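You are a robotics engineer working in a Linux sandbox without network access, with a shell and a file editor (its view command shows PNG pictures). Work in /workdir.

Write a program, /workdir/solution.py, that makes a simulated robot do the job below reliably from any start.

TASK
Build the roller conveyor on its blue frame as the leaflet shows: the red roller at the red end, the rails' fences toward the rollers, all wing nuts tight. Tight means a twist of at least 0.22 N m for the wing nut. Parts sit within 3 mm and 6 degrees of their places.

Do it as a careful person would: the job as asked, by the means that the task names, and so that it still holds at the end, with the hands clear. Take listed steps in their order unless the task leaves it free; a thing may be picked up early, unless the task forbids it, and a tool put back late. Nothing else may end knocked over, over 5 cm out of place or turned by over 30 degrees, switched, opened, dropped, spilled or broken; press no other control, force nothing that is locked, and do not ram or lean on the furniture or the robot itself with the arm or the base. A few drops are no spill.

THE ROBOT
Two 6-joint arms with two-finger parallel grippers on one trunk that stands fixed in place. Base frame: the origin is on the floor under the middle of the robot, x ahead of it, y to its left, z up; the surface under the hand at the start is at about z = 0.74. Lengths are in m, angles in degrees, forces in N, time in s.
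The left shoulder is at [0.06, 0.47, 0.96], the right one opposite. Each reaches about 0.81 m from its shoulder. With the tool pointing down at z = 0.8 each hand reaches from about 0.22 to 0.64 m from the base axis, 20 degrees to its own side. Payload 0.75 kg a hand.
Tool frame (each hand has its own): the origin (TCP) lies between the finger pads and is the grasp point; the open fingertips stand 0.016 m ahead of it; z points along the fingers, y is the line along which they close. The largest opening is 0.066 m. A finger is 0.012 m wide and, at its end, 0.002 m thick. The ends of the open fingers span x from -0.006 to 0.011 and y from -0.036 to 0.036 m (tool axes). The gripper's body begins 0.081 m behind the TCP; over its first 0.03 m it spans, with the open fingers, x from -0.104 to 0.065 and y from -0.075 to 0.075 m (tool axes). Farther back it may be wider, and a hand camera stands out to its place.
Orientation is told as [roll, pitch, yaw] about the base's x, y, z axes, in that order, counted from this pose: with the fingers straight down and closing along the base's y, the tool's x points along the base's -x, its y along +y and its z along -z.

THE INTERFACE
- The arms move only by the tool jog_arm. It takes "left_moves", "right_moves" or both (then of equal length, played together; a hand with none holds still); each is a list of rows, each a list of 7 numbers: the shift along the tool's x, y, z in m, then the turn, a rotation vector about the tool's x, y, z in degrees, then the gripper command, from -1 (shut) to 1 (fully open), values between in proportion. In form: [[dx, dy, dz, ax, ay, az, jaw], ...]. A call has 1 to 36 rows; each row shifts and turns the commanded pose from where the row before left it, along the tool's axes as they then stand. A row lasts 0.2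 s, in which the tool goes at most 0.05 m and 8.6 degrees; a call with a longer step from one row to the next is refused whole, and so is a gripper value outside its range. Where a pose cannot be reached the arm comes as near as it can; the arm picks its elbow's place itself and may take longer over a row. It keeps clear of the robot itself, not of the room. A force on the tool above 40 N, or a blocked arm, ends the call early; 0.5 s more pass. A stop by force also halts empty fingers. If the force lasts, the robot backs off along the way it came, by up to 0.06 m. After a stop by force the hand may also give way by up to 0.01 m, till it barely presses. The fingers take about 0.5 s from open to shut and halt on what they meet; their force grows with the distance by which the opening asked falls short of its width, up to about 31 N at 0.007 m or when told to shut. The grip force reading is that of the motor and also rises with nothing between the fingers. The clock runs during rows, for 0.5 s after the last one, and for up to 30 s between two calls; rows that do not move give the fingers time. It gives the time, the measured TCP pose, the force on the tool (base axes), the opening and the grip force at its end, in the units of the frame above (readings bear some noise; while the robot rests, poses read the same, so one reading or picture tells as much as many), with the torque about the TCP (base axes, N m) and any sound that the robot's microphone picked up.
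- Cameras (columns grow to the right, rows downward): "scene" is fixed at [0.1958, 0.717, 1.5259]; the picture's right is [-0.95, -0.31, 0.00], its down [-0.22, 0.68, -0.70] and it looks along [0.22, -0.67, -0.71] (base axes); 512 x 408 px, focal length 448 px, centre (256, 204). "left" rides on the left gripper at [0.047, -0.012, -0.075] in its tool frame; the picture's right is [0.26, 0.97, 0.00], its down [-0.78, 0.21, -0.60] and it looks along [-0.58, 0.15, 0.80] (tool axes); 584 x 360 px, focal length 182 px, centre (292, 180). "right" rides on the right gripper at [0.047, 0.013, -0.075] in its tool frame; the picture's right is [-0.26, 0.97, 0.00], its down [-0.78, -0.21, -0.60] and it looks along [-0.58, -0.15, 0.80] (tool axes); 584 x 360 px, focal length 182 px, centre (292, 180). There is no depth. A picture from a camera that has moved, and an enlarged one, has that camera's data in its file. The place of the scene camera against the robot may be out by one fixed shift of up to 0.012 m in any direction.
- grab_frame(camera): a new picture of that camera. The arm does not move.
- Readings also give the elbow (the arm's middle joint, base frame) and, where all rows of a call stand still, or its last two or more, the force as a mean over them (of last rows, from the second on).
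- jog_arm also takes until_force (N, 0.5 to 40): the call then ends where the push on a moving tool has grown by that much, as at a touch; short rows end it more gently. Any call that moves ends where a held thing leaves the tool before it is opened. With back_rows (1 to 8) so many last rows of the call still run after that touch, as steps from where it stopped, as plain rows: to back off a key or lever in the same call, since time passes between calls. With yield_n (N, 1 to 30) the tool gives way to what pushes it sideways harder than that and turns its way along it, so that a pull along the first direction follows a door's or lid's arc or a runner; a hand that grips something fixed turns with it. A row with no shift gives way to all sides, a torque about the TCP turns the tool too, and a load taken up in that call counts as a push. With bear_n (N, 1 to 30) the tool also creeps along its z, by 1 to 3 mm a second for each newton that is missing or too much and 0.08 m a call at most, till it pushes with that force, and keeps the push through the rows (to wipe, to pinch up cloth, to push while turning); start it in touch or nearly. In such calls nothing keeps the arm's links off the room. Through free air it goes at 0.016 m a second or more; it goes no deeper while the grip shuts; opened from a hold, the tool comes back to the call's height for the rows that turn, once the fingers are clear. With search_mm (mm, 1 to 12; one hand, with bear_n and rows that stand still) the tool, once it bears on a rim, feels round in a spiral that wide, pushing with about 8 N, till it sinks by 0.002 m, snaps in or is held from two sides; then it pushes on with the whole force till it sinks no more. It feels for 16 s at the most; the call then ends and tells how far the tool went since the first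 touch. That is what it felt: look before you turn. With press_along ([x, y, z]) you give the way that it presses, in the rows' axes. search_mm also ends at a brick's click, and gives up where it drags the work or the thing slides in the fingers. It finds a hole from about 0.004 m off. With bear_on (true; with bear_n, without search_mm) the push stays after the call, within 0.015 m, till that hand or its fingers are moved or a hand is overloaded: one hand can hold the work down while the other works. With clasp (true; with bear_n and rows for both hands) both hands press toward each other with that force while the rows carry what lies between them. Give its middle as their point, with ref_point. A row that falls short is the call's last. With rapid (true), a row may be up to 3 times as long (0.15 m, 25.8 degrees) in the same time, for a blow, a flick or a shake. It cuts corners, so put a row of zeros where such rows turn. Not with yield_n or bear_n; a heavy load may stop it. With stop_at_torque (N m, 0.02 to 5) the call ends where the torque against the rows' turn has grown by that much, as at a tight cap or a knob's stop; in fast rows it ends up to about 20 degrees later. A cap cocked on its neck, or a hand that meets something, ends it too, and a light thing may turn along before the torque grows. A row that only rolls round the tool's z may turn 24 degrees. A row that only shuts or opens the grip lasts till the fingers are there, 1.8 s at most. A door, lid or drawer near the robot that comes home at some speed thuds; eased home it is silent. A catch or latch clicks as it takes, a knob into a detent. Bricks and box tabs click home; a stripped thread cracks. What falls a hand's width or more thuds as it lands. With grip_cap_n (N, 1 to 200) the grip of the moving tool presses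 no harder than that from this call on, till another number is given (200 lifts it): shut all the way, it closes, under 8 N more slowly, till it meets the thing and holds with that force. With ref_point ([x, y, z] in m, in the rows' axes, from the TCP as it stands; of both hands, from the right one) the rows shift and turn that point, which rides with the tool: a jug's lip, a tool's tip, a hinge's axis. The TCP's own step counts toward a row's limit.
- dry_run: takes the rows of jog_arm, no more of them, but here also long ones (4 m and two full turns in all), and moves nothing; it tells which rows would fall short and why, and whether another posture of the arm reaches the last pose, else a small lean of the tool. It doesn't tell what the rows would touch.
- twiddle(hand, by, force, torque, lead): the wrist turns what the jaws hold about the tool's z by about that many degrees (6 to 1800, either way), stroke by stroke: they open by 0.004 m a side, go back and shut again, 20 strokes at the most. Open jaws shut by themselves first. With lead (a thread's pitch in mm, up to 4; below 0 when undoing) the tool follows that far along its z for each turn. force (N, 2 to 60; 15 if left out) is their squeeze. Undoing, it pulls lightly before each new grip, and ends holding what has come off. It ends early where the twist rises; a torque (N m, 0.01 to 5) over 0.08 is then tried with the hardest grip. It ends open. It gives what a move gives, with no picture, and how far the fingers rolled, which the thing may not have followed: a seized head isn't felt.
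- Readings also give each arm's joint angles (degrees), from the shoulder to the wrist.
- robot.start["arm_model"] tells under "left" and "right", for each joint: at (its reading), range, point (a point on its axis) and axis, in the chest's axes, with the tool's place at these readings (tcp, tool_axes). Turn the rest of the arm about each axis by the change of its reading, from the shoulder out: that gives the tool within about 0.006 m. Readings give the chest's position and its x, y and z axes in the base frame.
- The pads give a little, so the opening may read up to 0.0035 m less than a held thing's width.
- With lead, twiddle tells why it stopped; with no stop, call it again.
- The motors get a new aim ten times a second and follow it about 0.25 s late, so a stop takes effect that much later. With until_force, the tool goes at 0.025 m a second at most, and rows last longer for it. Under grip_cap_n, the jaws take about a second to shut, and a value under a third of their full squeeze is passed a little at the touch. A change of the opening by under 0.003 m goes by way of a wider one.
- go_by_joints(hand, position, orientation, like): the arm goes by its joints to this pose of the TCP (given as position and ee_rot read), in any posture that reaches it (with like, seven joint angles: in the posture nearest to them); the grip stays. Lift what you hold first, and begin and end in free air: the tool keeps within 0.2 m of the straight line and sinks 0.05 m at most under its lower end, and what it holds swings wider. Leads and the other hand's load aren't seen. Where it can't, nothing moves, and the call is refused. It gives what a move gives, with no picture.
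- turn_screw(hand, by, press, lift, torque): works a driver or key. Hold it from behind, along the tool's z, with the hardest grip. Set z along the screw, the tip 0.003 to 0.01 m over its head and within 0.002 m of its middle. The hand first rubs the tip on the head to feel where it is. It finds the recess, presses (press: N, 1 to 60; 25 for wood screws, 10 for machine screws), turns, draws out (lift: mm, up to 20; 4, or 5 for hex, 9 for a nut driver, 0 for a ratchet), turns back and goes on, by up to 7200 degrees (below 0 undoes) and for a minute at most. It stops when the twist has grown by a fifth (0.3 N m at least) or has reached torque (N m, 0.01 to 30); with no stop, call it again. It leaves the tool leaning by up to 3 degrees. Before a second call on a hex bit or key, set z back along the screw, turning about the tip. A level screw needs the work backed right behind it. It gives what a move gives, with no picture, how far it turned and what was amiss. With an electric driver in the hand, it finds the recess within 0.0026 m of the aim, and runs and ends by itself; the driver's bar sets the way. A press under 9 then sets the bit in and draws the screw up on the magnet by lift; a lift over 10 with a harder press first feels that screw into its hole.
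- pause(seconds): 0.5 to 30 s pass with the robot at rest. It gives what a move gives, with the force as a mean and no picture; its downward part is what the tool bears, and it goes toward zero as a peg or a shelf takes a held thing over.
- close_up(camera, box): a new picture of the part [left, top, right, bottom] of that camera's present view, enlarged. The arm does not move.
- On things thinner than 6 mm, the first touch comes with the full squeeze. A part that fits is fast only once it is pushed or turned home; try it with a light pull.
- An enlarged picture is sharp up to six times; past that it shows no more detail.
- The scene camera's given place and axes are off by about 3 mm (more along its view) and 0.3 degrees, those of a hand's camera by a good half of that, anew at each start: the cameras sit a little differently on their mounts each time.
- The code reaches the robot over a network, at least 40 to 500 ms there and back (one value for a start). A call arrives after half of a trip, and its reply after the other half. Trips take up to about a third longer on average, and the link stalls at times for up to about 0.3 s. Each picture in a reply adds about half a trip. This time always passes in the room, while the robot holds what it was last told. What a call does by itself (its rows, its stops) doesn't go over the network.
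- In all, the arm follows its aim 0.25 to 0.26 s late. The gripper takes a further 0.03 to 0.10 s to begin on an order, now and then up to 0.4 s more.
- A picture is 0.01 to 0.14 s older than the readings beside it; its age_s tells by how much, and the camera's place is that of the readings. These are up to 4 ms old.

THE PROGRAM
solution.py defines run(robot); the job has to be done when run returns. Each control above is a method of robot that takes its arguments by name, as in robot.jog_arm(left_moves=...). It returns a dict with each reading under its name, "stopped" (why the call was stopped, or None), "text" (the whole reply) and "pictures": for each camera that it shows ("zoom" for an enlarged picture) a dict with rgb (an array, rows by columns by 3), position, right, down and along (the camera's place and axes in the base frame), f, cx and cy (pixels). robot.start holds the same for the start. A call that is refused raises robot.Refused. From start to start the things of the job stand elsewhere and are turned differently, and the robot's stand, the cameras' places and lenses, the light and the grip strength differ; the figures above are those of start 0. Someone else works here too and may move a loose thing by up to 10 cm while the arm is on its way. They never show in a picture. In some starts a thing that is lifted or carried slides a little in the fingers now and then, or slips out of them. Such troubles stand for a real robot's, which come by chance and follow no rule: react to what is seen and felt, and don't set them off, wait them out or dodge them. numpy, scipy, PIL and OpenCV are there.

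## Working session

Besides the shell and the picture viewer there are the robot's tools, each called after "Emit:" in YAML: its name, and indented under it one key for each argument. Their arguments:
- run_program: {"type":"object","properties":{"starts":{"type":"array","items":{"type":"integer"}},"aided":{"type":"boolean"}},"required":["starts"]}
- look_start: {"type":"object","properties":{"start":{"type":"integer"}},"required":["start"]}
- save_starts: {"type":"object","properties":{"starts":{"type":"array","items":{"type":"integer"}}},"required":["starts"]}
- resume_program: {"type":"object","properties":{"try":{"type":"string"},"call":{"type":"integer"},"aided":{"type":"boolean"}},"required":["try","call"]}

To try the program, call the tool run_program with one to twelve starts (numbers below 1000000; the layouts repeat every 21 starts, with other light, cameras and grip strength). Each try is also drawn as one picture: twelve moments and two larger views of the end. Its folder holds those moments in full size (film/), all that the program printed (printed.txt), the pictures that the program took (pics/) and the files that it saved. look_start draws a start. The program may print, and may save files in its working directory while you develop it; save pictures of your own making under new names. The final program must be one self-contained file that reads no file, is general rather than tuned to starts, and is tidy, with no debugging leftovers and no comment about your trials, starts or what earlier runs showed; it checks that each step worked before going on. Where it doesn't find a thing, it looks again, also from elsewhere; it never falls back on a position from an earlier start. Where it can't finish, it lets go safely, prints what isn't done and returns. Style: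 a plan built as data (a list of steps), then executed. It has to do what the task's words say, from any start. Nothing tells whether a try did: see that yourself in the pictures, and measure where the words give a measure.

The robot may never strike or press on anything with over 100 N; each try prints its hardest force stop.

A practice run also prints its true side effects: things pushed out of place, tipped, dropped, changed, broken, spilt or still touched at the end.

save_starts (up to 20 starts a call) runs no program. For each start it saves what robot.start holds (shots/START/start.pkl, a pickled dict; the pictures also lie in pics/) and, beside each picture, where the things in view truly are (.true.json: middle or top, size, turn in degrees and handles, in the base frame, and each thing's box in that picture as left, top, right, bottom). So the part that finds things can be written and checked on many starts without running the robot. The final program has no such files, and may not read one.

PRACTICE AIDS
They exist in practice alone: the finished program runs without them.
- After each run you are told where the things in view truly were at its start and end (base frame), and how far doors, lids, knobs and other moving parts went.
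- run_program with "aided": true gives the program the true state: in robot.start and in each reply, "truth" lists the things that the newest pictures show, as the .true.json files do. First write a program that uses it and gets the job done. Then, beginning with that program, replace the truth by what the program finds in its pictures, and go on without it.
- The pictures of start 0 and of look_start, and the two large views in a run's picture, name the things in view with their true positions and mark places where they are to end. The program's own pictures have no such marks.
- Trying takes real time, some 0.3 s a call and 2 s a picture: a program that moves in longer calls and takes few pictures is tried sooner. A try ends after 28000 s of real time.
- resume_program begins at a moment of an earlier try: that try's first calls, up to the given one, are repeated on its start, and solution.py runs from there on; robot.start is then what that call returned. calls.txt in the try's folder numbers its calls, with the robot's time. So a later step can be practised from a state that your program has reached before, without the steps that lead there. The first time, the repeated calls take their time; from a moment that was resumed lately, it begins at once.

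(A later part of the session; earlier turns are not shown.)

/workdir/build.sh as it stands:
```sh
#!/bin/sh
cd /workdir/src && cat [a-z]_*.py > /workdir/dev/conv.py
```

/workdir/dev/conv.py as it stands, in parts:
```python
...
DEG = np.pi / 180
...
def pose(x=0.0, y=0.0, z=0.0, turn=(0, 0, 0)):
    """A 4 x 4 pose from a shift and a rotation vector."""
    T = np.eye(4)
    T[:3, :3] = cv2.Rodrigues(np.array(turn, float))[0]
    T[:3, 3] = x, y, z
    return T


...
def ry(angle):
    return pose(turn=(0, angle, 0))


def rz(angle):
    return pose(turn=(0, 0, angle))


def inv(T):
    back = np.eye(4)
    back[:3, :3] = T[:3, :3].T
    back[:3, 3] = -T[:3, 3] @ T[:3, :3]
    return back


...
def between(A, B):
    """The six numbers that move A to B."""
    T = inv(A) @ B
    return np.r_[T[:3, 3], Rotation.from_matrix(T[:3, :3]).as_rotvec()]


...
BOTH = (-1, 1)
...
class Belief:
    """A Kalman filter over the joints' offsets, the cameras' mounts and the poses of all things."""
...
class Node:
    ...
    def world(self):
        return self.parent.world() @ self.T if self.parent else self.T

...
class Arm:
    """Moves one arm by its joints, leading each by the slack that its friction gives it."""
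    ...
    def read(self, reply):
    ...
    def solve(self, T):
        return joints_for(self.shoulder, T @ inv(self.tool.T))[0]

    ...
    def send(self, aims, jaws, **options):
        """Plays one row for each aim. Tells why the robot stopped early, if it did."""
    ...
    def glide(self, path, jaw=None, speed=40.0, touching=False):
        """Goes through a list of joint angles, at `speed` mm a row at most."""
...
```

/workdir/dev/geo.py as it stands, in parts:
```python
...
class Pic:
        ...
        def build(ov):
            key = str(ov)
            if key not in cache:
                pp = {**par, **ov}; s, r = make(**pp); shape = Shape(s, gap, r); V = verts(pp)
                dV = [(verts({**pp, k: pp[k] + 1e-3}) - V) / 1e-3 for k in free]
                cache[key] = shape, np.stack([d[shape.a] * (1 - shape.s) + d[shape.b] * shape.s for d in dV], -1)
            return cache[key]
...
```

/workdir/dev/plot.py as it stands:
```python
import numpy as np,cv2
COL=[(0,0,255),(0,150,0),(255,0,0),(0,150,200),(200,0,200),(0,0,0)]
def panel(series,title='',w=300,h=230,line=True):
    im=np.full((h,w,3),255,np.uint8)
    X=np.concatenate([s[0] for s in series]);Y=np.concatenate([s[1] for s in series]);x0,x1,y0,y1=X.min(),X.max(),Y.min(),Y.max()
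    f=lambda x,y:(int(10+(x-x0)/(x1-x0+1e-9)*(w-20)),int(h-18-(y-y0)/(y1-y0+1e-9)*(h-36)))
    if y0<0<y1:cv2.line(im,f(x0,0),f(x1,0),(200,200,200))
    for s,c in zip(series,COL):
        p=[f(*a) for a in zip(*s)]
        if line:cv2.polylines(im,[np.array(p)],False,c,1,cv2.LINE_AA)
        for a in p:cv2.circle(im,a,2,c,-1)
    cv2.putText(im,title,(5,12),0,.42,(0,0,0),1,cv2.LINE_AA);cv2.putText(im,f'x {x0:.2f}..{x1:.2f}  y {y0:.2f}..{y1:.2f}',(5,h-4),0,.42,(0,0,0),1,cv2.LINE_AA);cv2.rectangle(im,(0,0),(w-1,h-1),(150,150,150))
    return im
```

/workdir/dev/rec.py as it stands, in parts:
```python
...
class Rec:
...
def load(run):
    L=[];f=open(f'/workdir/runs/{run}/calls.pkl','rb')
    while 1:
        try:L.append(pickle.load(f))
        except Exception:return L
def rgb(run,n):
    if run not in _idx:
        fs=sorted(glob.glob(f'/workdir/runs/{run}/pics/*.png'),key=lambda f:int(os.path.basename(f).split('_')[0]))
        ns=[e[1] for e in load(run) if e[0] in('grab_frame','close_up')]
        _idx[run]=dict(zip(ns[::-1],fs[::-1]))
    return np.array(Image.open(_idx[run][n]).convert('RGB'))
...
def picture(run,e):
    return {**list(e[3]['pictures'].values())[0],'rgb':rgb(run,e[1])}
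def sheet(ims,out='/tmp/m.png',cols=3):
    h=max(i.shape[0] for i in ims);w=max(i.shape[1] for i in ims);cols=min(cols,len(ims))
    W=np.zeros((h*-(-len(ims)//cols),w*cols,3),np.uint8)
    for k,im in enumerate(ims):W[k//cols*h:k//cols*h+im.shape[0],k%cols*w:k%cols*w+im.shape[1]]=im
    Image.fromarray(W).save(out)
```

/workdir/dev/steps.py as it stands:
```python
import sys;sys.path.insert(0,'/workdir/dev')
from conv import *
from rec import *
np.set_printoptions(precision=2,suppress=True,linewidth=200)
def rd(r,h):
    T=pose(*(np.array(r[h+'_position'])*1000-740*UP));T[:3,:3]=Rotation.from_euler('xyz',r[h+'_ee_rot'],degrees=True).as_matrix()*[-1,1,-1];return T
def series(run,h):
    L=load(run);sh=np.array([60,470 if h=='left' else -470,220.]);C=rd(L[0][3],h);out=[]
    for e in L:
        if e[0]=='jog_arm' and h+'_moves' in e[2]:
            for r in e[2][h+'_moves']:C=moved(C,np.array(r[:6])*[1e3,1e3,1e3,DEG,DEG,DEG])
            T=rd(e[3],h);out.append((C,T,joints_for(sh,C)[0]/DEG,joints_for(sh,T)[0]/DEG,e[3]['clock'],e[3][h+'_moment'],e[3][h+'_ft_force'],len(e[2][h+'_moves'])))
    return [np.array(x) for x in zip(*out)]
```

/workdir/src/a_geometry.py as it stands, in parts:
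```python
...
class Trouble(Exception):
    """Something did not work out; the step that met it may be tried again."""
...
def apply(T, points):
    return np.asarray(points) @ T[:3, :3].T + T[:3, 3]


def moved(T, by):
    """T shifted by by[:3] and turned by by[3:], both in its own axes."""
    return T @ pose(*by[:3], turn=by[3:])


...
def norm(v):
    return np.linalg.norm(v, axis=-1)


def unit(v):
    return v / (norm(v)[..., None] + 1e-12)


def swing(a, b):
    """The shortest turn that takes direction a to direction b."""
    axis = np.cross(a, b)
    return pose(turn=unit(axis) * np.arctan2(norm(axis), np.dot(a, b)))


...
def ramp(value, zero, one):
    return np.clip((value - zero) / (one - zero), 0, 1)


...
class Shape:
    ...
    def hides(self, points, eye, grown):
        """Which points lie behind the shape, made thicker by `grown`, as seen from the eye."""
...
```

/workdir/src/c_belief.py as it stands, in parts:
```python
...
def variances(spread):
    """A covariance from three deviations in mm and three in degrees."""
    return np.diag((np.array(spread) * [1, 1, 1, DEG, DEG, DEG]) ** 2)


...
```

Emit:
run_program:
  starts: [0]

```text
start 0: the program ran to its end; ended at 171 s after 178 calls; force stops 0; side effects: none; picture: runs/009_start0/film.png
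truly, at the start (base frame, m): saddle bush middle [0.43, -0.294, 0.754], turned 36.0 degrees; saddle bush middle [0.534, -0.198, 0.754], turned 50.0 degrees; saddle bush middle [0.479, -0.209, 0.754], turned 124.0 degrees; saddle bush middle [0.305, -0.125, 0.754], turned -143.0 degrees; saddle bush middle [0.518, -0.123, 0.754], turned -145.0 degrees; saddle bush middle [0.577, -0.262, 0.754], turned 82.0 degrees; saddle bush middle [0.351, -0.254, 0.754], turned 166.0 degrees; saddle bush middle [0.588, -0.139, 0.754], turned -17.0 degrees; steel roller middle [0.365, 0.336, 0.775], turned 6.0 degrees; steel roller middle [0.58, 0.359, 0.775], turned 6.0 degrees; steel roller middle [0.509, 0.351, 0.775], turned 6.0 degrees; brake roller middle [0.437, 0.343, 0.775], turned 6.0 degrees; guide rail middle [0.391, 0.053, 0.755], turned -90.0 degrees; guide rail middle [0.333, 0.07, 0.755], turned -86.0 degrees; wing nut middle [0.417, -0.184, 0.75], turned -162.0 degrees; wing nut middle [0.499, -0.278, 0.75], turned 4.0 degrees
truly, at the end (base frame, m): saddle bush middle [0.43, -0.294, 0.754], turned 36.0 degrees; saddle bush middle [0.534, -0.198, 0.754], turned 50.0 degrees; saddle bush middle [0.479, -0.209, 0.754], turned 124.0 degrees; saddle bush middle [0.305, -0.125, 0.754], turned -143.0 degrees; saddle bush middle [0.518, -0.123, 0.754], turned -145.0 degrees; saddle bush middle [0.577, -0.262, 0.754], turned 82.0 degrees; saddle bush middle [0.351, -0.254, 0.754], turned 166.0 degrees; saddle bush middle [0.588, -0.139, 0.754], turned -17.0 degrees; steel roller middle [0.365, 0.336, 0.775], turned 6.0 degrees; steel roller middle [0.58, 0.359, 0.775], turned 6.0 degrees; steel roller middle [0.509, 0.351, 0.775], turned 6.0 degrees; brake roller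 middle [0.437, 0.343, 0.775], turned 6.0 degrees; guide rail middle [0.391, 0.053, 0.755], turned -90.0 degrees; guide rail middle [0.333, 0.07, 0.755], turned -86.0 degrees; wing nut middle [0.417, -0.184, 0.75], turned -162.0 degrees; wing nut middle [0.499, -0.278, 0.75], turned 4.0 degrees
```

```bash
cd /workdir; cat > /tmp/a.py <<'E'
import sys;sys.path.insert(0,'/workdir/dev')
from steps import *
from plot import panel
L=[e[2] for e in load('009_start0') if e[0]=='t'];ims=[];im2=[]
for tag in dict.fromkeys(d['tag'] for d in L):
    D=np.array([d['d'] for d in L if d['tag']==tag]);D-=D[0];k=np.arange(len(D))
    ims.append(np.vstack([panel([(k,D[:,j]) for j in range(3)],tag+' xyz',h=200),panel([(k,D[:,j]) for j in range(3,6)],tag+' rot',h=150)]))
sheet(ims,cols=5)
E
python /tmp/a.py
```

```text
(no output)
```

View /tmp/m.png

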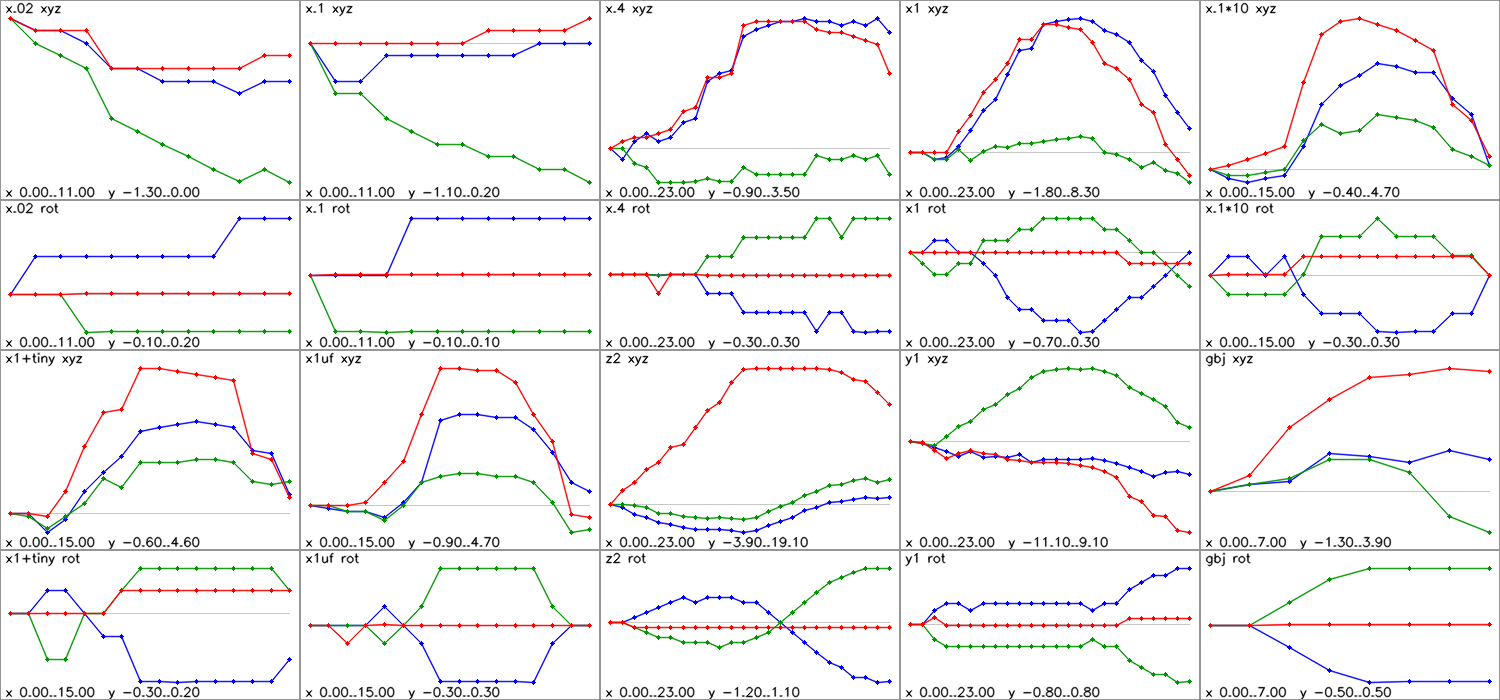

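```bash
cd /workdir; cat > /workdir/solution.py <<'E'
import os;os.environ['OMP_NUM_THREADS']='1'
import sys;sys.path.insert(0,'/workdir/dev')
from conv import *
from rec import Rec
def run(robot):
    robot=Rec(robot);b=Belief();l,a=[Arm(robot,b,n) for n in('left','right')]
    l.glide([np.array([20,-30,115,0,90,0])*DEG])
    T0=pose(420,-120,130)@rz(np.pi/2)@ry(np.pi)
    a.glide([a.solve(T0)])
    def note(tag):robot.note('t',tag=tag,d=between(T0,a.tool.world())/[1,1,1,DEG,DEG,DEG],q=a.q/DEG,t=a.reply['clock'],aim=a.aim/DEG,m=a.reply['right_moment'],f=a.reply['right_ft_force'])
    def test(tag,j,d,n=24):
        a.send([a.aim+np.eye(6)[j]*1.5*DEG*np.sign(d)]*2,[66]*2);note(tag)
        for k in range(n):
            a.send([a.aim+np.eye(6)[j]*d*DEG],[66]);note(tag)
    test('q6 .1',5,.1);test('q6 .25',5,-.25);test('q5 .05',4,.05,30);test('q5 .25',4,-.25);test('q4 .05',3,.05,30);test('q4 .25',3,-.25);test('q1 .04',0,.04);test('q1 .25',0,-.25)
    for tag,d in(('x.2',[.2,0,0]),('xy.2',[.2,.2,0])):
        robot.jog_arm(right_moves=[[x/20 for x in d]+[0,0,0,1]])
        for k in range(30):
            a.read(robot.jog_arm(right_moves=[[x/1000 for x in d]+[0,0,0,1]]));note(tag)
E
```

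```text
(no output)
```

Emit:
run_program:
  starts: [0]

```text
start 0: the program ran to its end; ended at 214 s after 276 calls; force stops 0; side effects: none; picture: runs/010_start0/film.png
truly, at the start (base frame, m): saddle bush middle [0.43, -0.294, 0.754], turned 36.0 degrees; saddle bush middle [0.534, -0.198, 0.754], turned 50.0 degrees; saddle bush middle [0.479, -0.209, 0.754], turned 124.0 degrees; saddle bush middle [0.305, -0.125, 0.754], turned -143.0 degrees; saddle bush middle [0.518, -0.123, 0.754], turned -145.0 degrees; saddle bush middle [0.577, -0.262, 0.754], turned 82.0 degrees; saddle bush middle [0.351, -0.254, 0.754], turned 166.0 degrees; saddle bush middle [0.588, -0.139, 0.754], turned -17.0 degrees; steel roller middle [0.365, 0.336, 0.775], turned 6.0 degrees; steel roller middle [0.58, 0.359, 0.775], turned 6.0 degrees; steel roller middle [0.509, 0.351, 0.775], turned 6.0 degrees; brake roller middle [0.437, 0.343, 0.775], turned 6.0 degrees; guide rail middle [0.391, 0.053, 0.755], turned -90.0 degrees; guide rail middle [0.333, 0.07, 0.755], turned -86.0 degrees; wing nut middle [0.417, -0.184, 0.75], turned -162.0 degrees; wing nut middle [0.499, -0.278, 0.75], turned 4.0 degrees
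truly, at the end (base frame, m): saddle bush middle [0.43, -0.294, 0.754], turned 36.0 degrees; saddle bush middle [0.534, -0.198, 0.754], turned 50.0 degrees; saddle bush middle [0.479, -0.209, 0.754], turned 124.0 degrees; saddle bush middle [0.305, -0.125, 0.754], turned -143.0 degrees; saddle bush middle [0.518, -0.123, 0.754], turned -145.0 degrees; saddle bush middle [0.577, -0.262, 0.754], turned 82.0 degrees; saddle bush middle [0.351, -0.254, 0.754], turned 166.0 degrees; saddle bush middle [0.588, -0.139, 0.754], turned -17.0 degrees; steel roller middle [0.365, 0.336, 0.775], turned 6.0 degrees; steel roller middle [0.58, 0.359, 0.775], turned 6.0 degrees; steel roller middle [0.509, 0.351, 0.775], turned 6.0 degrees; brake roller middle [0.437, 0.343, 0.775], turned 6.0 degrees; guide rail middle [0.391, 0.053, 0.755], turned -90.0 degrees; guide rail middle [0.333, 0.07, 0.755], turned -86.0 degrees; wing nut middle [0.417, -0.184, 0.75], turned -162.0 degrees; wing nut middle [0.499, -0.278, 0.75], turned 4.0 degrees
```

```bash
cd /workdir; cat > /tmp/a.py <<'E'
import sys;sys.path.insert(0,'/workdir/dev')
from steps import *
from plot import panel
L=[e[2] for e in load('010_start0') if e[0]=='t'];ims=[];im2=[]
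for tag in dict.fromkeys(d['tag'] for d in L):
    D=np.array([d['q'] if tag[0]=='q' else d['d'][:3] for d in L if d['tag']==tag]);D-=D[0];k=np.arange(len(D))
    ims.append(panel([(k,x) for x in D.T],tag,h=260))
sheet(ims,cols=5)
E
python /tmp/a.py
```

```text
(no output)
```

View /tmp/m.png

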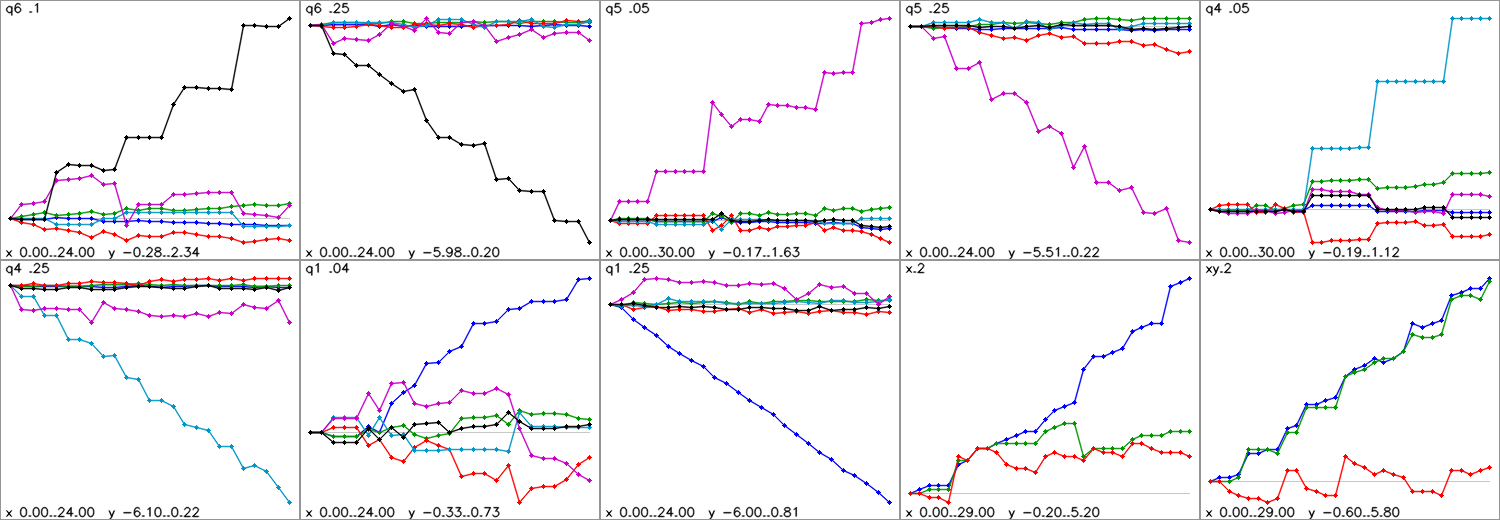

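```bash
cd /workdir; cat > /tmp/a.py <<'E'
import sys;sys.path.insert(0,'/workdir/dev')
from steps import *
D=[]
for s in(2,7,8,14,16,19):
  for h in('left','right'):
    C,T,c,q,t,m,f,n=[x[-31:-1] for x in series(f'008_start{s}',h)]
    lead=(c-q)[1:];sg=np.clip(np.diff(q,axis=0)/.1,-1,1);res=lead*0;bs=[]
    for j in range(6):
        A=np.c_[sg[:,j],np.ones(len(sg))];x=np.linalg.lstsq(A,lead[:,j],rcond=None)[0];res[:,j]=lead[:,j]-A@x;bs.append(x)
    D.append((C[1:],c[1:],q[1:],res))
fr=np.arange(.2,3,.005);out=[]
def test(k,f):
    P=sum(abs(np.einsum('fnk,nj->fkj',np.exp(2j*np.pi*fr[:,None,None]*f(d)),d[3]/d[3].std(0)))**2/len(d[3]) for d in D)/len(D)
    i=np.unravel_index(P.argmax(),P.shape);out.append((P.max().round(1),k,'period',round(1/fr[i[0]],3),[int(x) for x in i[1:]]))
test('mat',lambda d:d[0][:,:3,:3].reshape(-1,9)*100)
for g,G in enumerate(Rotation.create_group('O')):
    test(f'rv{G.as_rotvec(degrees=True).round()}',lambda d:(Rotation.from_matrix(d[0][:,:3,:3])*G).as_rotvec()*100)
    test(f'qu{G.as_rotvec(degrees=True).round()}',lambda d:(Rotation.from_matrix(d[0][:,:3,:3])*G).as_quat(canonical=True)*100)
for o in sorted(out)[::-1][:6]:print(*o)
C,T,c,q,t,m,f,n=series('010_start0','right')
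np.set_printoptions(precision=1)
for k in list(range(1,26))+list(range(107,138)):print(k,Rotation.from_matrix(C[k,:3,:3]).as_rotvec()*1000,Rotation.from_matrix(C[k,:3,:3]*[-1,1,-1]).as_euler('xyz',degrees=True)*10,C[k,:3,3],(q[k]-q[k-1])*10)
E
python /tmp/a.py
```

```text
2.4 rv[127. 127.   0.] period 0.678 [0, 5]
2.4 qu[180.   0.   0.] period 4.255 [2, 2]
2.4 qu[  0. 180.   0.] period 4.255 [3, 2]
2.4 qu[  0.   0. 180.] period 4.255 [0, 2]
2.3 rv[69. 69. 69.] period 0.489 [2, 3]
2.3 rv[0. 0. 0.] period 0.615 [0, 2]
1 [-2187.7  2246.1    -3.1] [ -3.3  -1.7 884.9] [ 424.5 -120.5  129. ] [-0.7  0.5 -0.9 -0.8 -1.7 10.6]
2 [-2185.8  2248.     -3.1] [ -3.3  -1.7 883.9] [ 424.5 -120.5  129. ] [-0.1  0.3 -0.5  0.   1.6 -0.1]
3 [-2183.8  2249.9    -3.1] [ -3.3  -1.7 882.9] [ 424.5 -120.5  129. ] [-0.1  0.1 -0.3  0.   0.1 -0.1]
4 [-2181.9  2251.8    -3.1] [ -3.3  -1.7 881.9] [ 424.5 -120.5  129. ] [ 0.   0.3 -0.5  0.   0.2  0. ]
5 [-2179.9  2253.7    -3.1] [ -3.2  -1.7 880.9] [ 424.5 -120.5  129. ] [ 0.3 -0.4  0.1 -0.7  2.4  5.5]
6 [-2177.9  2255.6    -3.1] [ -3.2  -1.7 879.9] [ 424.5 -120.5  129. ] [-0.1  0.1 -0.3  0.   0.1  0.9]
7 [-2175.9  2257.5    -3.1] [ -3.2  -1.7 878.9] [ 424.5 -120.5  129. ] [-0.1  0.1 -0.3  0.   0.1 -0.1]
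8 [-2174.   2259.4    -3.1] [ -3.2  -1.7 877.9] [ 424.5 -120.5  129. ] [ 0.   0.2 -0.6  0.   0.4  0. ]
9 [-2172.   2261.3    -3.1] [ -3.2  -1.7 876.9] [ 424.5 -120.5  129. ] [-0.4 -0.4  0.6  0.7 -1.  -0.6]
10 [-2170.   2263.2    -3.1] [ -3.2  -1.7 875.9] [ 424.5 -120.5  129. ] [ 0.1  0.1 -0.2 -0.   0.1  0.1]
11 [-2168.   2265.1    -3.1] [ -3.2  -1.8 874.9] [ 424.5 -120.5  129. ] [-0.   0.6 -0.7  0.6 -4.9  3.8]
12 [-2166.1  2267.     -3.1] [ -3.2  -1.8 873.9] [ 424.5 -120.5  129. ] [ 0.1 -0.2  0.6  0.1  2.5  0.1]
13 [-2164.1  2268.9    -3. ] [ -3.2  -1.8 872.9] [ 424.5 -120.5  129. ] [-0.1  0.2 -0.2  0.  -0.  -0.1]
14 [-2162.1  2270.8    -3. ] [ -3.2  -1.8 871.9] [ 424.5 -120.5  129. ] [0. 0. 0. 0. 0. 0.]
15 [-2160.1  2272.7    -3. ] [ -3.2  -1.8 870.9] [ 424.5 -120.5  129. ] [-0.1 -0.3  0.5  0.   1.2  3.9]
16 [-2158.1  2274.6    -3. ] [ -3.2  -1.8 869.9] [ 424.5 -120.5  129. ] [ 0.  0. -0. -0.  0.  2.]
17 [-2156.2  2276.4    -3. ] [ -3.2  -1.8 868.9] [ 424.5 -120.5  129. ] [-0.1  0.1 -0.3  0.   0.1 -0.1]
18 [-2154.2  2278.3    -3. ] [ -3.2  -1.8 867.9] [ 424.5 -120.5  129. ] [-0.1  0.1 -0.3  0.   0.1 -0.1]
19 [-2152.2  2280.2    -3. ] [ -3.2  -1.8 866.9] [ 424.5 -120.5  129. ] [0. 0. 0. 0. 0. 0.]
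20 [-2150.2  2282.1    -3. ] [ -3.2  -1.8 865.9] [ 424.5 -120.5  129. ] [-0.1  0.2 -0.2  0.  -0.  -0.1]
21 [-2148.2  2283.9    -3. ] [ -3.2  -1.8 864.9] [ 424.5 -120.5  129. ] [-0.1  0.1 -0.4 -1.6 -2.5  7.5]
22 [-2146.2  2285.8    -3. ] [ -3.2  -1.8 863.9] [ 424.5 -120.5  129. ] [ 0.   0.1  0.1 -0.  -0.1  0. ]
23 [-2144.2  2287.7    -3. ] [ -3.2  -1.8 862.9] [ 424.5 -120.5  129. ] [-0.1 -0.1  0.2  0.  -0.1 -0.1]
24 [-2142.2  2289.6    -3. ] [ -3.2  -1.8 861.9] [ 424.5 -120.5  129. ] [ 0.   0.1  0.1 -0.  -0.1  0. ]
25 [-2140.2  2291.4    -2.9] [ -3.2  -1.8 860.9] [ 424.5 -120.5  129. ] [-0.   0.2 -0.2  0.1  1.4  0.9]
107 [-2217.1  2102.9    27.2] [-28.7 -41.2 931.3] [ 432.5 -106.2  129.7] [-0.2 -0.2  0.3 15.1 -0.4 -0.7]
108 [-2216.7  2103.2    28.4] [-28.4 -41.5 931.1] [ 432.4 -106.1  129.7] [-0.1 -0.1  0.2  0.  -0.1 -0.1]
109 [-2216.3  2103.5    29.6] [-28.1 -41.9 930.9] [ 432.3 -106.   129.7] [ 0.   0.1  0.1  0.  -0.1 -0. ]
110 [-2215.9  2103.9    30.9] [-27.8 -42.2 930.7] [ 432.2 -105.8  129.7] [0. 0. 0. 0. 0. 0.]
111 [-2215.6  2104.2    32.1] [-27.4 -42.6 930.6] [ 432.1 -105.7  129.7] [0. 0. 0. 0. 0. 0.]
112 [-2215.2  2104.5    33.3] [-27.1 -43.  930.4] [ 432.  -105.6  129.7] [ 0.   0.3 -0.5 -0.   0.2  0. ]
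113 [-2214.8  2104.8    34.6] [-26.8 -43.3 930.2] [ 431.9 -105.5  129.7] [0. 0. 0. 0. 0. 0.]
114 [-2214.4  2105.2    35.8] [-26.5 -43.7 930. ] [ 431.8 -105.4  129.7] [-0.  -0.3  0.5  0.  -0.2 -0. ]
115 [-2214.   2105.5    37. ] [-26.2 -44.  929.8] [ 431.7 -105.3  129.7] [ 0.1  0.1 -0.2 -0.   0.1  0.1]
116 [-2213.6  2105.8    38.3] [-25.9 -44.4 929.6] [ 431.6 -105.2  129.8] [-0.1  0.1 -0.3  0.   0.1 -0.1]
117 [-2213.2  2106.1    39.5] [-25.6 -44.7 929.4] [ 431.4 -105.   129.8] [ 0.   0.1  0.1  0.  -0.1 -0. ]
118 [-2212.8  2106.5    40.7] [-25.3 -45.1 929.2] [ 431.3 -104.9  129.8] [ 0.3  1.3 -1.8  3.6  1.4  0.9]
119 [-2212.4  2106.8    42. ] [-25.  -45.5 929. ] [ 431.2 -104.8  129.8] [0. 0. 0. 0. 0. 0.]
120 [-2212.1  2107.1    43.2] [-24.7 -45.8 928.8] [ 431.1 -104.7  129.8] [ 0.   0.1  0.1  0.  -0.1 -0. ]
121 [-2211.7  2107.4    44.4] [-24.4 -46.2 928.6] [ 431.  -104.6  129.8] [0. 0. 0. 0. 0. 0.]
122 [-2211.3  2107.8    45.7] [-24.1 -46.5 928.4] [ 430.9 -104.5  129.8] [0. 0. 0. 0. 0. 0.]
123 [-2210.9  2108.1    46.9] [-23.7 -46.9 928.2] [ 430.8 -104.3  129.8] [ 0.   0.1  0.1  0.  -0.1 -0. ]
124 [-2210.5  2108.4    48.1] [-23.4 -47.2 928. ] [ 430.7 -104.2  129.8] [0. 0. 0. 0. 0. 0.]
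125 [-2210.1  2108.7    49.4] [-23.1 -47.6 927.9] [ 430.6 -104.1  129.8] [-0.3 -0.6  0.9  3.9 -0.8 -0.8]
126 [-2209.7  2109.     50.6] [-22.8 -47.9 927.7] [ 430.5 -104.   129.8] [ 0.   0.1  0.1  0.  -0.1 -0. ]
127 [-2209.3  2109.4    51.8] [-22.5 -48.3 927.5] [ 430.4 -103.9  129.8] [0. 0. 0. 0. 0. 0.]
128 [-2208.9  2109.7    53.1] [-22.2 -48.7 927.3] [ 430.3 -103.8  129.8] [0. 0. 0. 0. 0. 0.]
129 [-2208.5  2110.     54.3] [-21.9 -49.  927.1] [ 430.1 -103.6  129.8] [ 0.   0.1  0.1  0.  -0.1 -0. ]
130 [-2208.1  2110.3    55.5] [-21.6 -49.4 926.9] [ 430.  -103.5  129.8] [ 0.1  0.1 -0.2 -0.   0.1  0.1]
131 [-2207.7  2110.6    56.8] [-21.3 -49.7 926.7] [ 429.9 -103.4  129.8] [0. 0. 0. 0. 0. 0.]
132 [-2207.3  2111.     58. ] [-21.  -50.1 926.5] [ 429.8 -103.3  129.8] [ 0.   0.1  0.1  0.  -0.1 -0. ]
133 [-2206.9  2111.3    59.2] [-20.6 -50.4 926.3] [ 429.7 -103.2  129.9] [-0.1  0.5 -0.7  3.7  1.1 -0.6]
134 [-2206.5  2111.6    60.5] [-20.3 -50.8 926.1] [ 429.6 -103.1  129.9] [0. 0. 0. 0. 0. 0.]
135 [-2206.1  2111.9    61.7] [-20.  -51.1 925.9] [ 429.5 -102.9  129.9] [0. 0. 0. 0. 0. 0.]
136 [-2205.7  2112.2    62.9] [-19.7 -51.5 925.7] [ 429.4 -102.8  129.9] [0. 0. 0. 0. 0. 0.]
137 [-2205.4  2112.6    64.2] [-19.4 -51.8 925.5] [ 429.3 -102.7  129.9] [ 0.   0.1  0.1  0.  -0.1 -0. ]
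```

```bash
cd /workdir
cat > /tmp/a.py <<'E'
import sys;sys.path.insert(0,'/workdir/dev')
from steps import *
run='008_start7';L=load(run)
sheet([picture(run,e)['rgb'] for e in L if e[0] in('grab_frame','close_up')][:12],cols=3)
E
python /tmp/a.py
```

```text
(no output)
```

View /tmp/m.png

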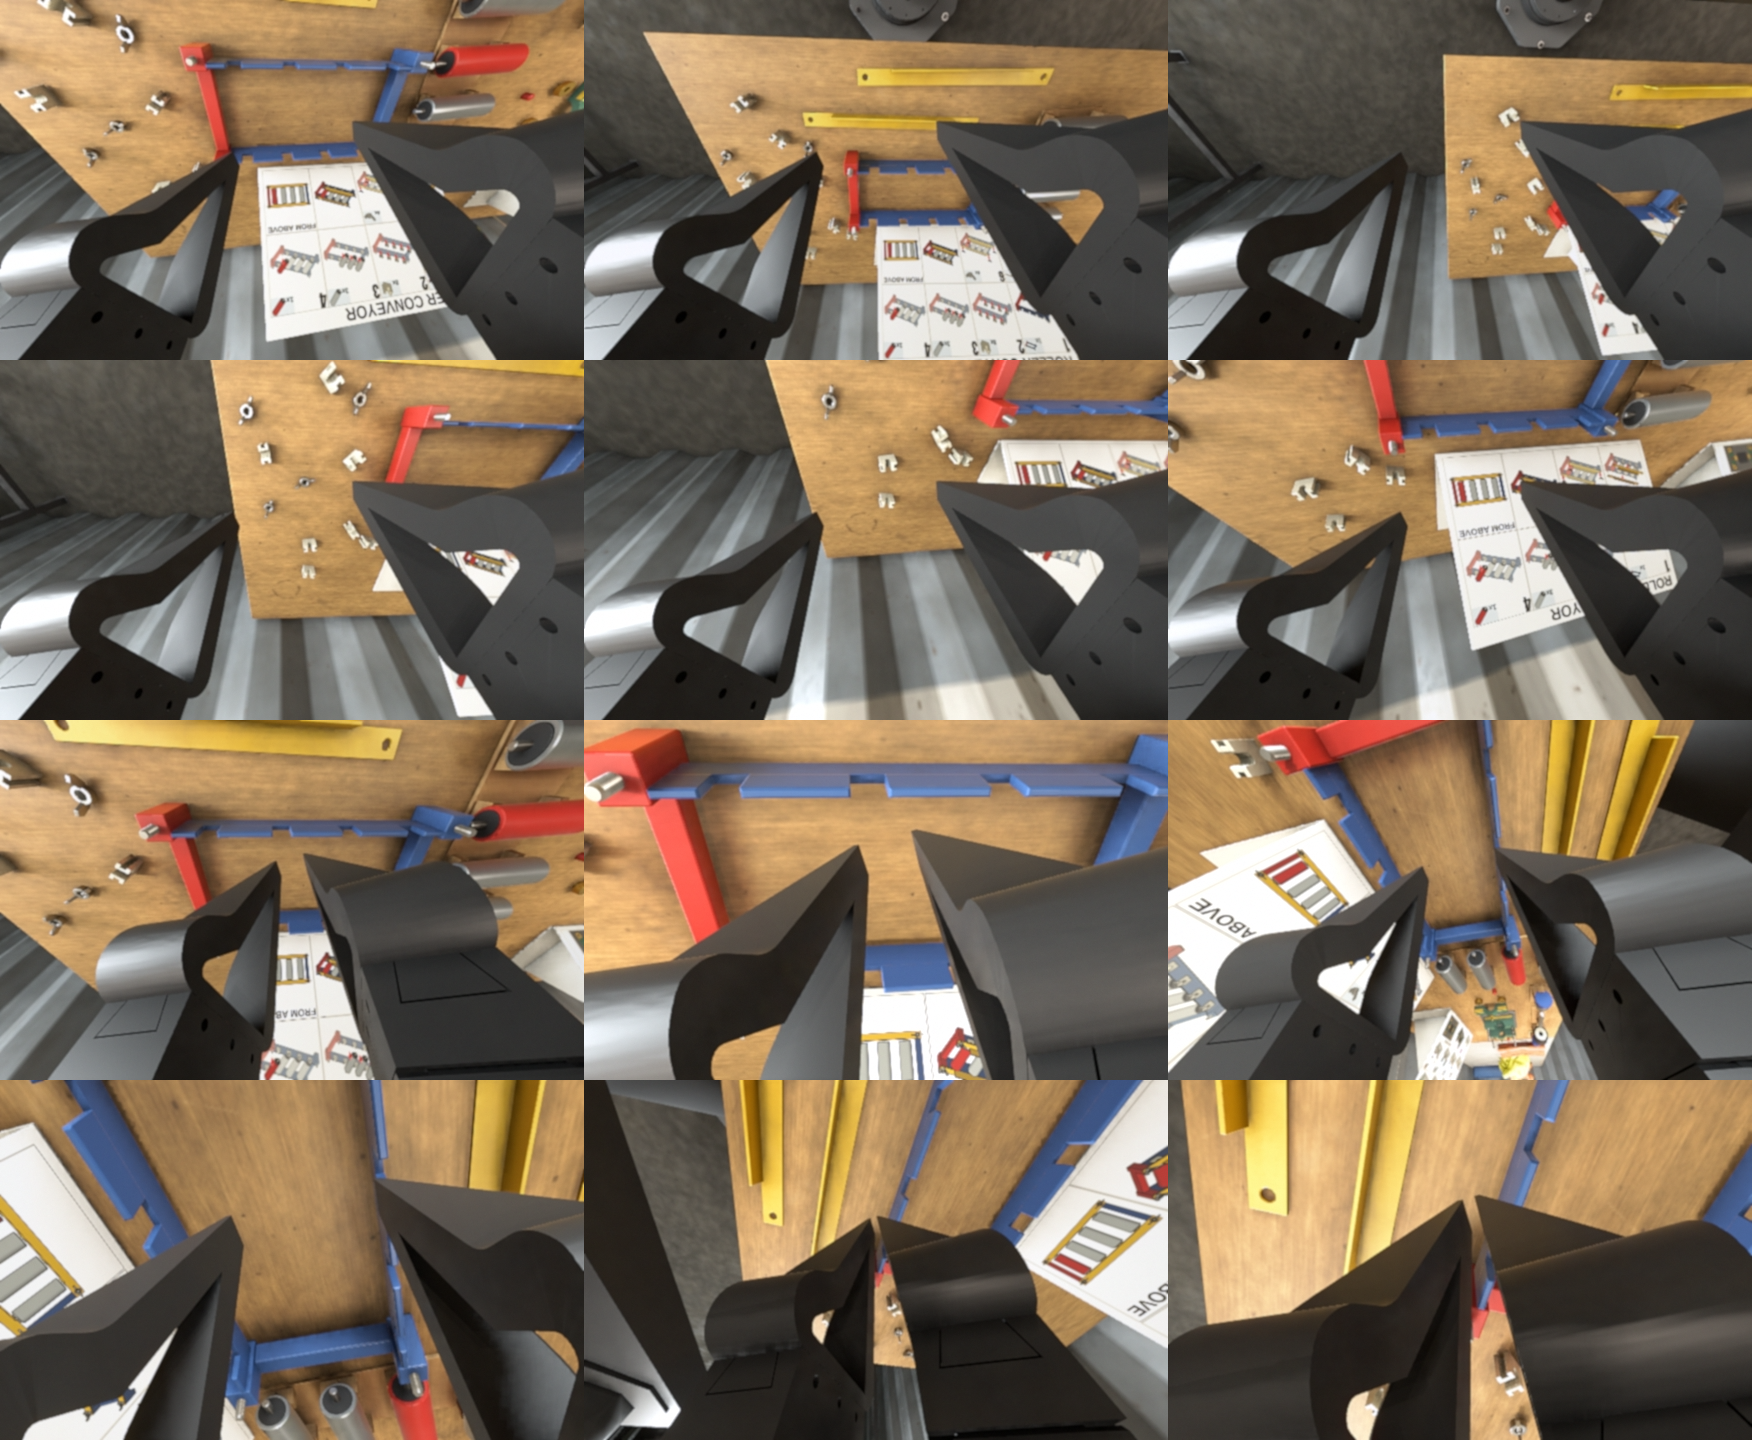

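```bash
cd /workdir/src; cat > e_vision.py <<'E'

# ---------------------------------------------------------------- pictures

Sighting = namedtuple("Sighting", "quality T information share")


def sample(image, pixels):
    return cv2.remap(image, np.ascontiguousarray(pixels, np.float32), None, cv2.INTER_LINEAR,
                     borderMode=cv2.BORDER_REPLICATE)


def fill(mask, outlines, grown=0):
    """Paints the convex hulls of sets of pixels, widened by that many pixels."""
    for pixels in outlines:
        hull = cv2.convexHull(np.int32(np.clip(pixels, -1e4, 1e4) * 8))
        cv2.fillConvexPoly(mask, hull, 1, shift=3)
        if grown >= 1:
            cv2.polylines(mask, [hull], True, 1, int(2 * grown), shift=3)
    return mask


class Picture:
    """A camera's picture with its lens. All poses here are in the camera's axes."""

    def __init__(self, picture):
        self.rgb, self.f = np.float32(picture["rgb"]), picture["f"]
        self.centre = np.array([picture["cx"], picture["cy"]]) - 0.5
        self.size = np.array(self.rgb.shape[1::-1])
        self.layers = {}

    def pixels(self, points):
        return points[..., :2] / np.maximum(points[..., 2:], 1) * self.f + self.centre

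    def shows(self, points):
        pixels = self.pixels(points)
        return ((pixels > 3) & (pixels < self.size - 4)).all(-1) & (points[..., 2] > 10)

    def tones(self):
        """Brightness, redness and blueness, in logarithms."""
        r, g, b = cv2.split(np.log(cv2.GaussianBlur(self.rgb, (0, 0), 0.7) + 12))
        return (r + g + b) / 3, r - g, b - g

    def layer(self, scale):
        """The image to find edges in: plain colours at the finest scale, mostly hue at the coarser ones."""
        if scale not in self.layers:
            image = self.rgb if scale == 1 else cv2.merge(self.tones()) * np.float32([70, 160, 160])
            self.layers[scale] = cv2.GaussianBlur(image, (0, 0), 0.7 * scale)
        return self.layers[scale]

    def colours(self):
        """How much each pixel looks like each material, judged against the table's own colour."""
        light, red, blue = self.tones()
        wood = (red > 0.1) & (red < 0.6) & (blue < -0.2) & (blue > -2.6 * red)
        if wood.sum() < 500:
            raise Trouble("the table is not in view")
        red, blue = red / np.median(red[wood]), blue / np.median(blue[wood])
        lit = ramp(light - np.median(light[wood]), -1.2, -0.8)
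        found = {"blue": ramp(blue, -0.3, -0.6) * ramp(red, -0.4, -0.8) * lit,
                 "red": ramp(red, 1.8, 2.5),
                 "yellow": ramp(blue - red, 0.55, 0.9) * ramp(blue, 0.9, 1.2)}
        found["wood"] = ramp(abs(blue - red), 0.6, 0.4) * ramp(blue + red, 1.2, 1.5) * (1 - found["red"])
        odd = abs(light - cv2.medianBlur(np.uint8(40 * light), 31) / np.float32(40))
        found["grey"] = (np.maximum(ramp(blue + red, 1.7, 1.1), ramp(odd, 0.25, 0.6))
                         * (1 - found["blue"]) * (1 - found["red"]) * (1 - found["yellow"]))
        return found

    def silhouette(self, bodies, grown=0):
        outlines = [apply(T, solid) for shape, T in bodies for solid in shape.solids]
        return fill(np.zeros(self.rgb.shape[:2], np.float32),
                    [self.pixels(points) for points in outlines if points[:, 2].min() > 5], grown)

    def outline(self, shape, T, blockers):
        """Which of the shape's edge points can be seen, and their share of those that face the camera."""
        eye, points = inv(T)[:3, 3], apply(T, shape.points)
        view = unit(eye - shape.points)
        a, b = (shape.face1 * view).sum(1), (shape.face2 * view).sum(1)
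        index = np.flatnonzero(((a > 0) != (b > 0)) | (shape.sharp & (a > 0.12) & (b > 0.12)))
        index = facing = index[~shape.hides(shape.points[index], eye, -0.05)]
        index = index[self.shows(points[index])]
        for other, place in blockers:
            middle = apply(place, other.middle)
            near = index[norm(np.cross(unit(points[index]), middle)) < other.radius + 2]
            if len(near):
                back = inv(place)
                index = np.setdiff1d(index, near[other.hides(apply(back, points[near]), back[:3, 3], 0.4)], True)
        return index, len(index) / len(facing)

    def project(self, shape, T, index):
        """The edge points' pixels, the edges' normals, and how a move of the shape shifts them along these."""
        points = apply(T, shape.points[index])
        normals = unit(np.cross(points, shape.along[index] @ T[:3, :3].T)[:, :2])
        slope = np.c_[normals, -(normals * points[:, :2]).sum(1) / points[:, 2]] * self.f / points[:, 2:] @ T[:3, :3]
        return self.pixels(points), normals, np.c_[slope, np.cross(shape.points[index], slope)]

    def edges(self, pixels, normals, scale, reach):
        """How far along each normal the likeliest edge lies, in pixels, and whether there is one."""
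        steps = np.arange(-reach - 2, reach + 3)
        across = pixels[:, None] + normals[:, None] * steps[:, None] * scale
        aside = normals[:, None, ::-1] * [1.5 * scale, -1.5 * scale]
        profile = sum(sample(self.layer(scale), across + side * aside) for side in (-1, 0, 1)) / 3
        contrast = norm(profile[:, 2:] - profile[:, :-2])
        before, here, after = contrast[:, :-2], contrast[:, 1:-1], contrast[:, 2:]
        peak = (here > before) & (here >= after) & (here > 8)
        best = np.arange(len(peak)), (peak * np.sqrt(here) * np.exp(-0.8 * (steps[2:-2] / reach) ** 2)).argmax(1)
        a, b, c = before[best], here[best], after[best]
        return scale * (steps[2:-2][best[1]] + peak[best] * (a - c) / np.minimum(2 * (a - 2 * b + c), -1e-6)), peak[best]

    def slide(self, shape, T, blockers, reach):
        """T swung about the camera, by up to `reach` pixels, to where its outline lies on edges."""
        index = self.outline(shape, T, blockers)[0]
        if len(index) < 10:
            return T
        pixels, normals, _ = self.project(shape, T, index[::len(index) // 120 + 1])
        scale = 1.5 if reach < 15 else 3 if reach < 45 else 6
        steps = np.arange(-round(reach / scale), round(reach / scale) + 1) * scale
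        shifts = np.array(list(product(steps, steps)))
        ahead, behind = (sample(self.layer(scale), (pixels + side * scale * normals)[:, None] + shifts) for side in BOTH)
        shift = shifts[(np.sqrt(norm(ahead - behind)).sum(0) * (1 - 0.1 * (norm(shifts) / reach) ** 2)).argmax()]
        middle = pixels.mean(0) - self.centre
        return swing(np.r_[middle, self.f], np.r_[middle + shift, self.f]) @ T

    def fit(self, shape, T, blockers, expected, cov, scales):
        """Pulls the shape's outline from T onto the picture's edges, coarse to fine."""
        prior = np.linalg.inv(cov)
        for scale, reach in [(scale, 4) for scale in scales] + [(1, 3), (1, 2)]:
            index, share = self.outline(shape, T, blockers)
            if len(index) < 15:
                return Sighting(0, T, None, 0)
            for _ in range(2):
                pixels, normals, J = self.project(shape, T, index)
                offset, found = self.edges(pixels, normals, scale, reach)
                pull, step = prior @ between(T, expected), np.zeros(6)
                for _ in range(4):
                    miss = (offset - J @ step) / (scale * reach)
                    weight = found / (1 + (miss / 0.3) ** 2) ** 2 / (0.6 * scale * reach) ** 2
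                    information = J.T * weight @ J
                    step = np.linalg.solve(information + prior, J.T @ (weight * offset) + pull)
                T = moved(T, step)
        tolerance = 0.7 + 0.1 * self.f / apply(T, shape.points[index])[:, 2]
        floor = variances([0.1] * 3 + [6 / shape.radius] * 3)
        information = np.linalg.solve(np.eye(6) + information @ floor, information)
        return Sighting((found & (abs(offset - J @ step) < tolerance)).mean(), T, information, share)

    def track(self, shape, expected, cov, blockers, enough, tries):
        """Finds a shape near its expected pose, starting from other likely poses while the fit is poor."""
        index = self.outline(shape, expected, blockers)[0]
        if len(index) < 20:
            return Sighting(0, expected, None, 0)
        J = self.project(shape, expected, index)[2]
        doubt = np.sqrt(((J @ cov) * J).sum(1).mean())
        scales = [scale for scale in (6, 3, 1.5) if scale < min(doubt, 0.05 * shape.radius * self.f / norm(expected[:3, 3]))]
        draws = np.random.default_rng(0).multivariate_normal(np.zeros(6), cov, tries - 1)
        best = None
        for draw in [np.zeros(6), *draws]:
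            T = moved(expected, draw)
            if doubt > 2:
                T = self.slide(shape, T, blockers, min(3 * doubt, 90))
            seen = self.fit(shape, T, blockers, expected, cov, scales)
            if best is None or seen.quality > best.quality:
                best = seen
            if best.quality > enough:
                break
        return best

E
/workdir/build.sh; cat > /tmp/a.py <<'E'
import sys;sys.path.insert(0,'/workdir/dev')
from steps import *
ims=[]
for s,k in((2,0),(7,1),(8,15),(14,3),(16,12),(19,13)):
    run=f'008_start{s}';L=load(run)
    p=Picture(picture(run,[e for e in L if e[0] in('grab_frame','close_up')][k]));c=p.colours()
    im=sum(c[n][...,None]*np.array(v) for n,v in dict(blue=(0,0,255),red=(255,0,0),yellow=(255,255,0),grey=(255,255,255),wood=(0,110,0)).items())
    ims+=[np.vstack([p.rgb[:220],im.clip(0,255)[:220]]).astype(np.uint8)]
sheet(ims,cols=3)
E
python /tmp/a.py
```

```text
(no output)
```

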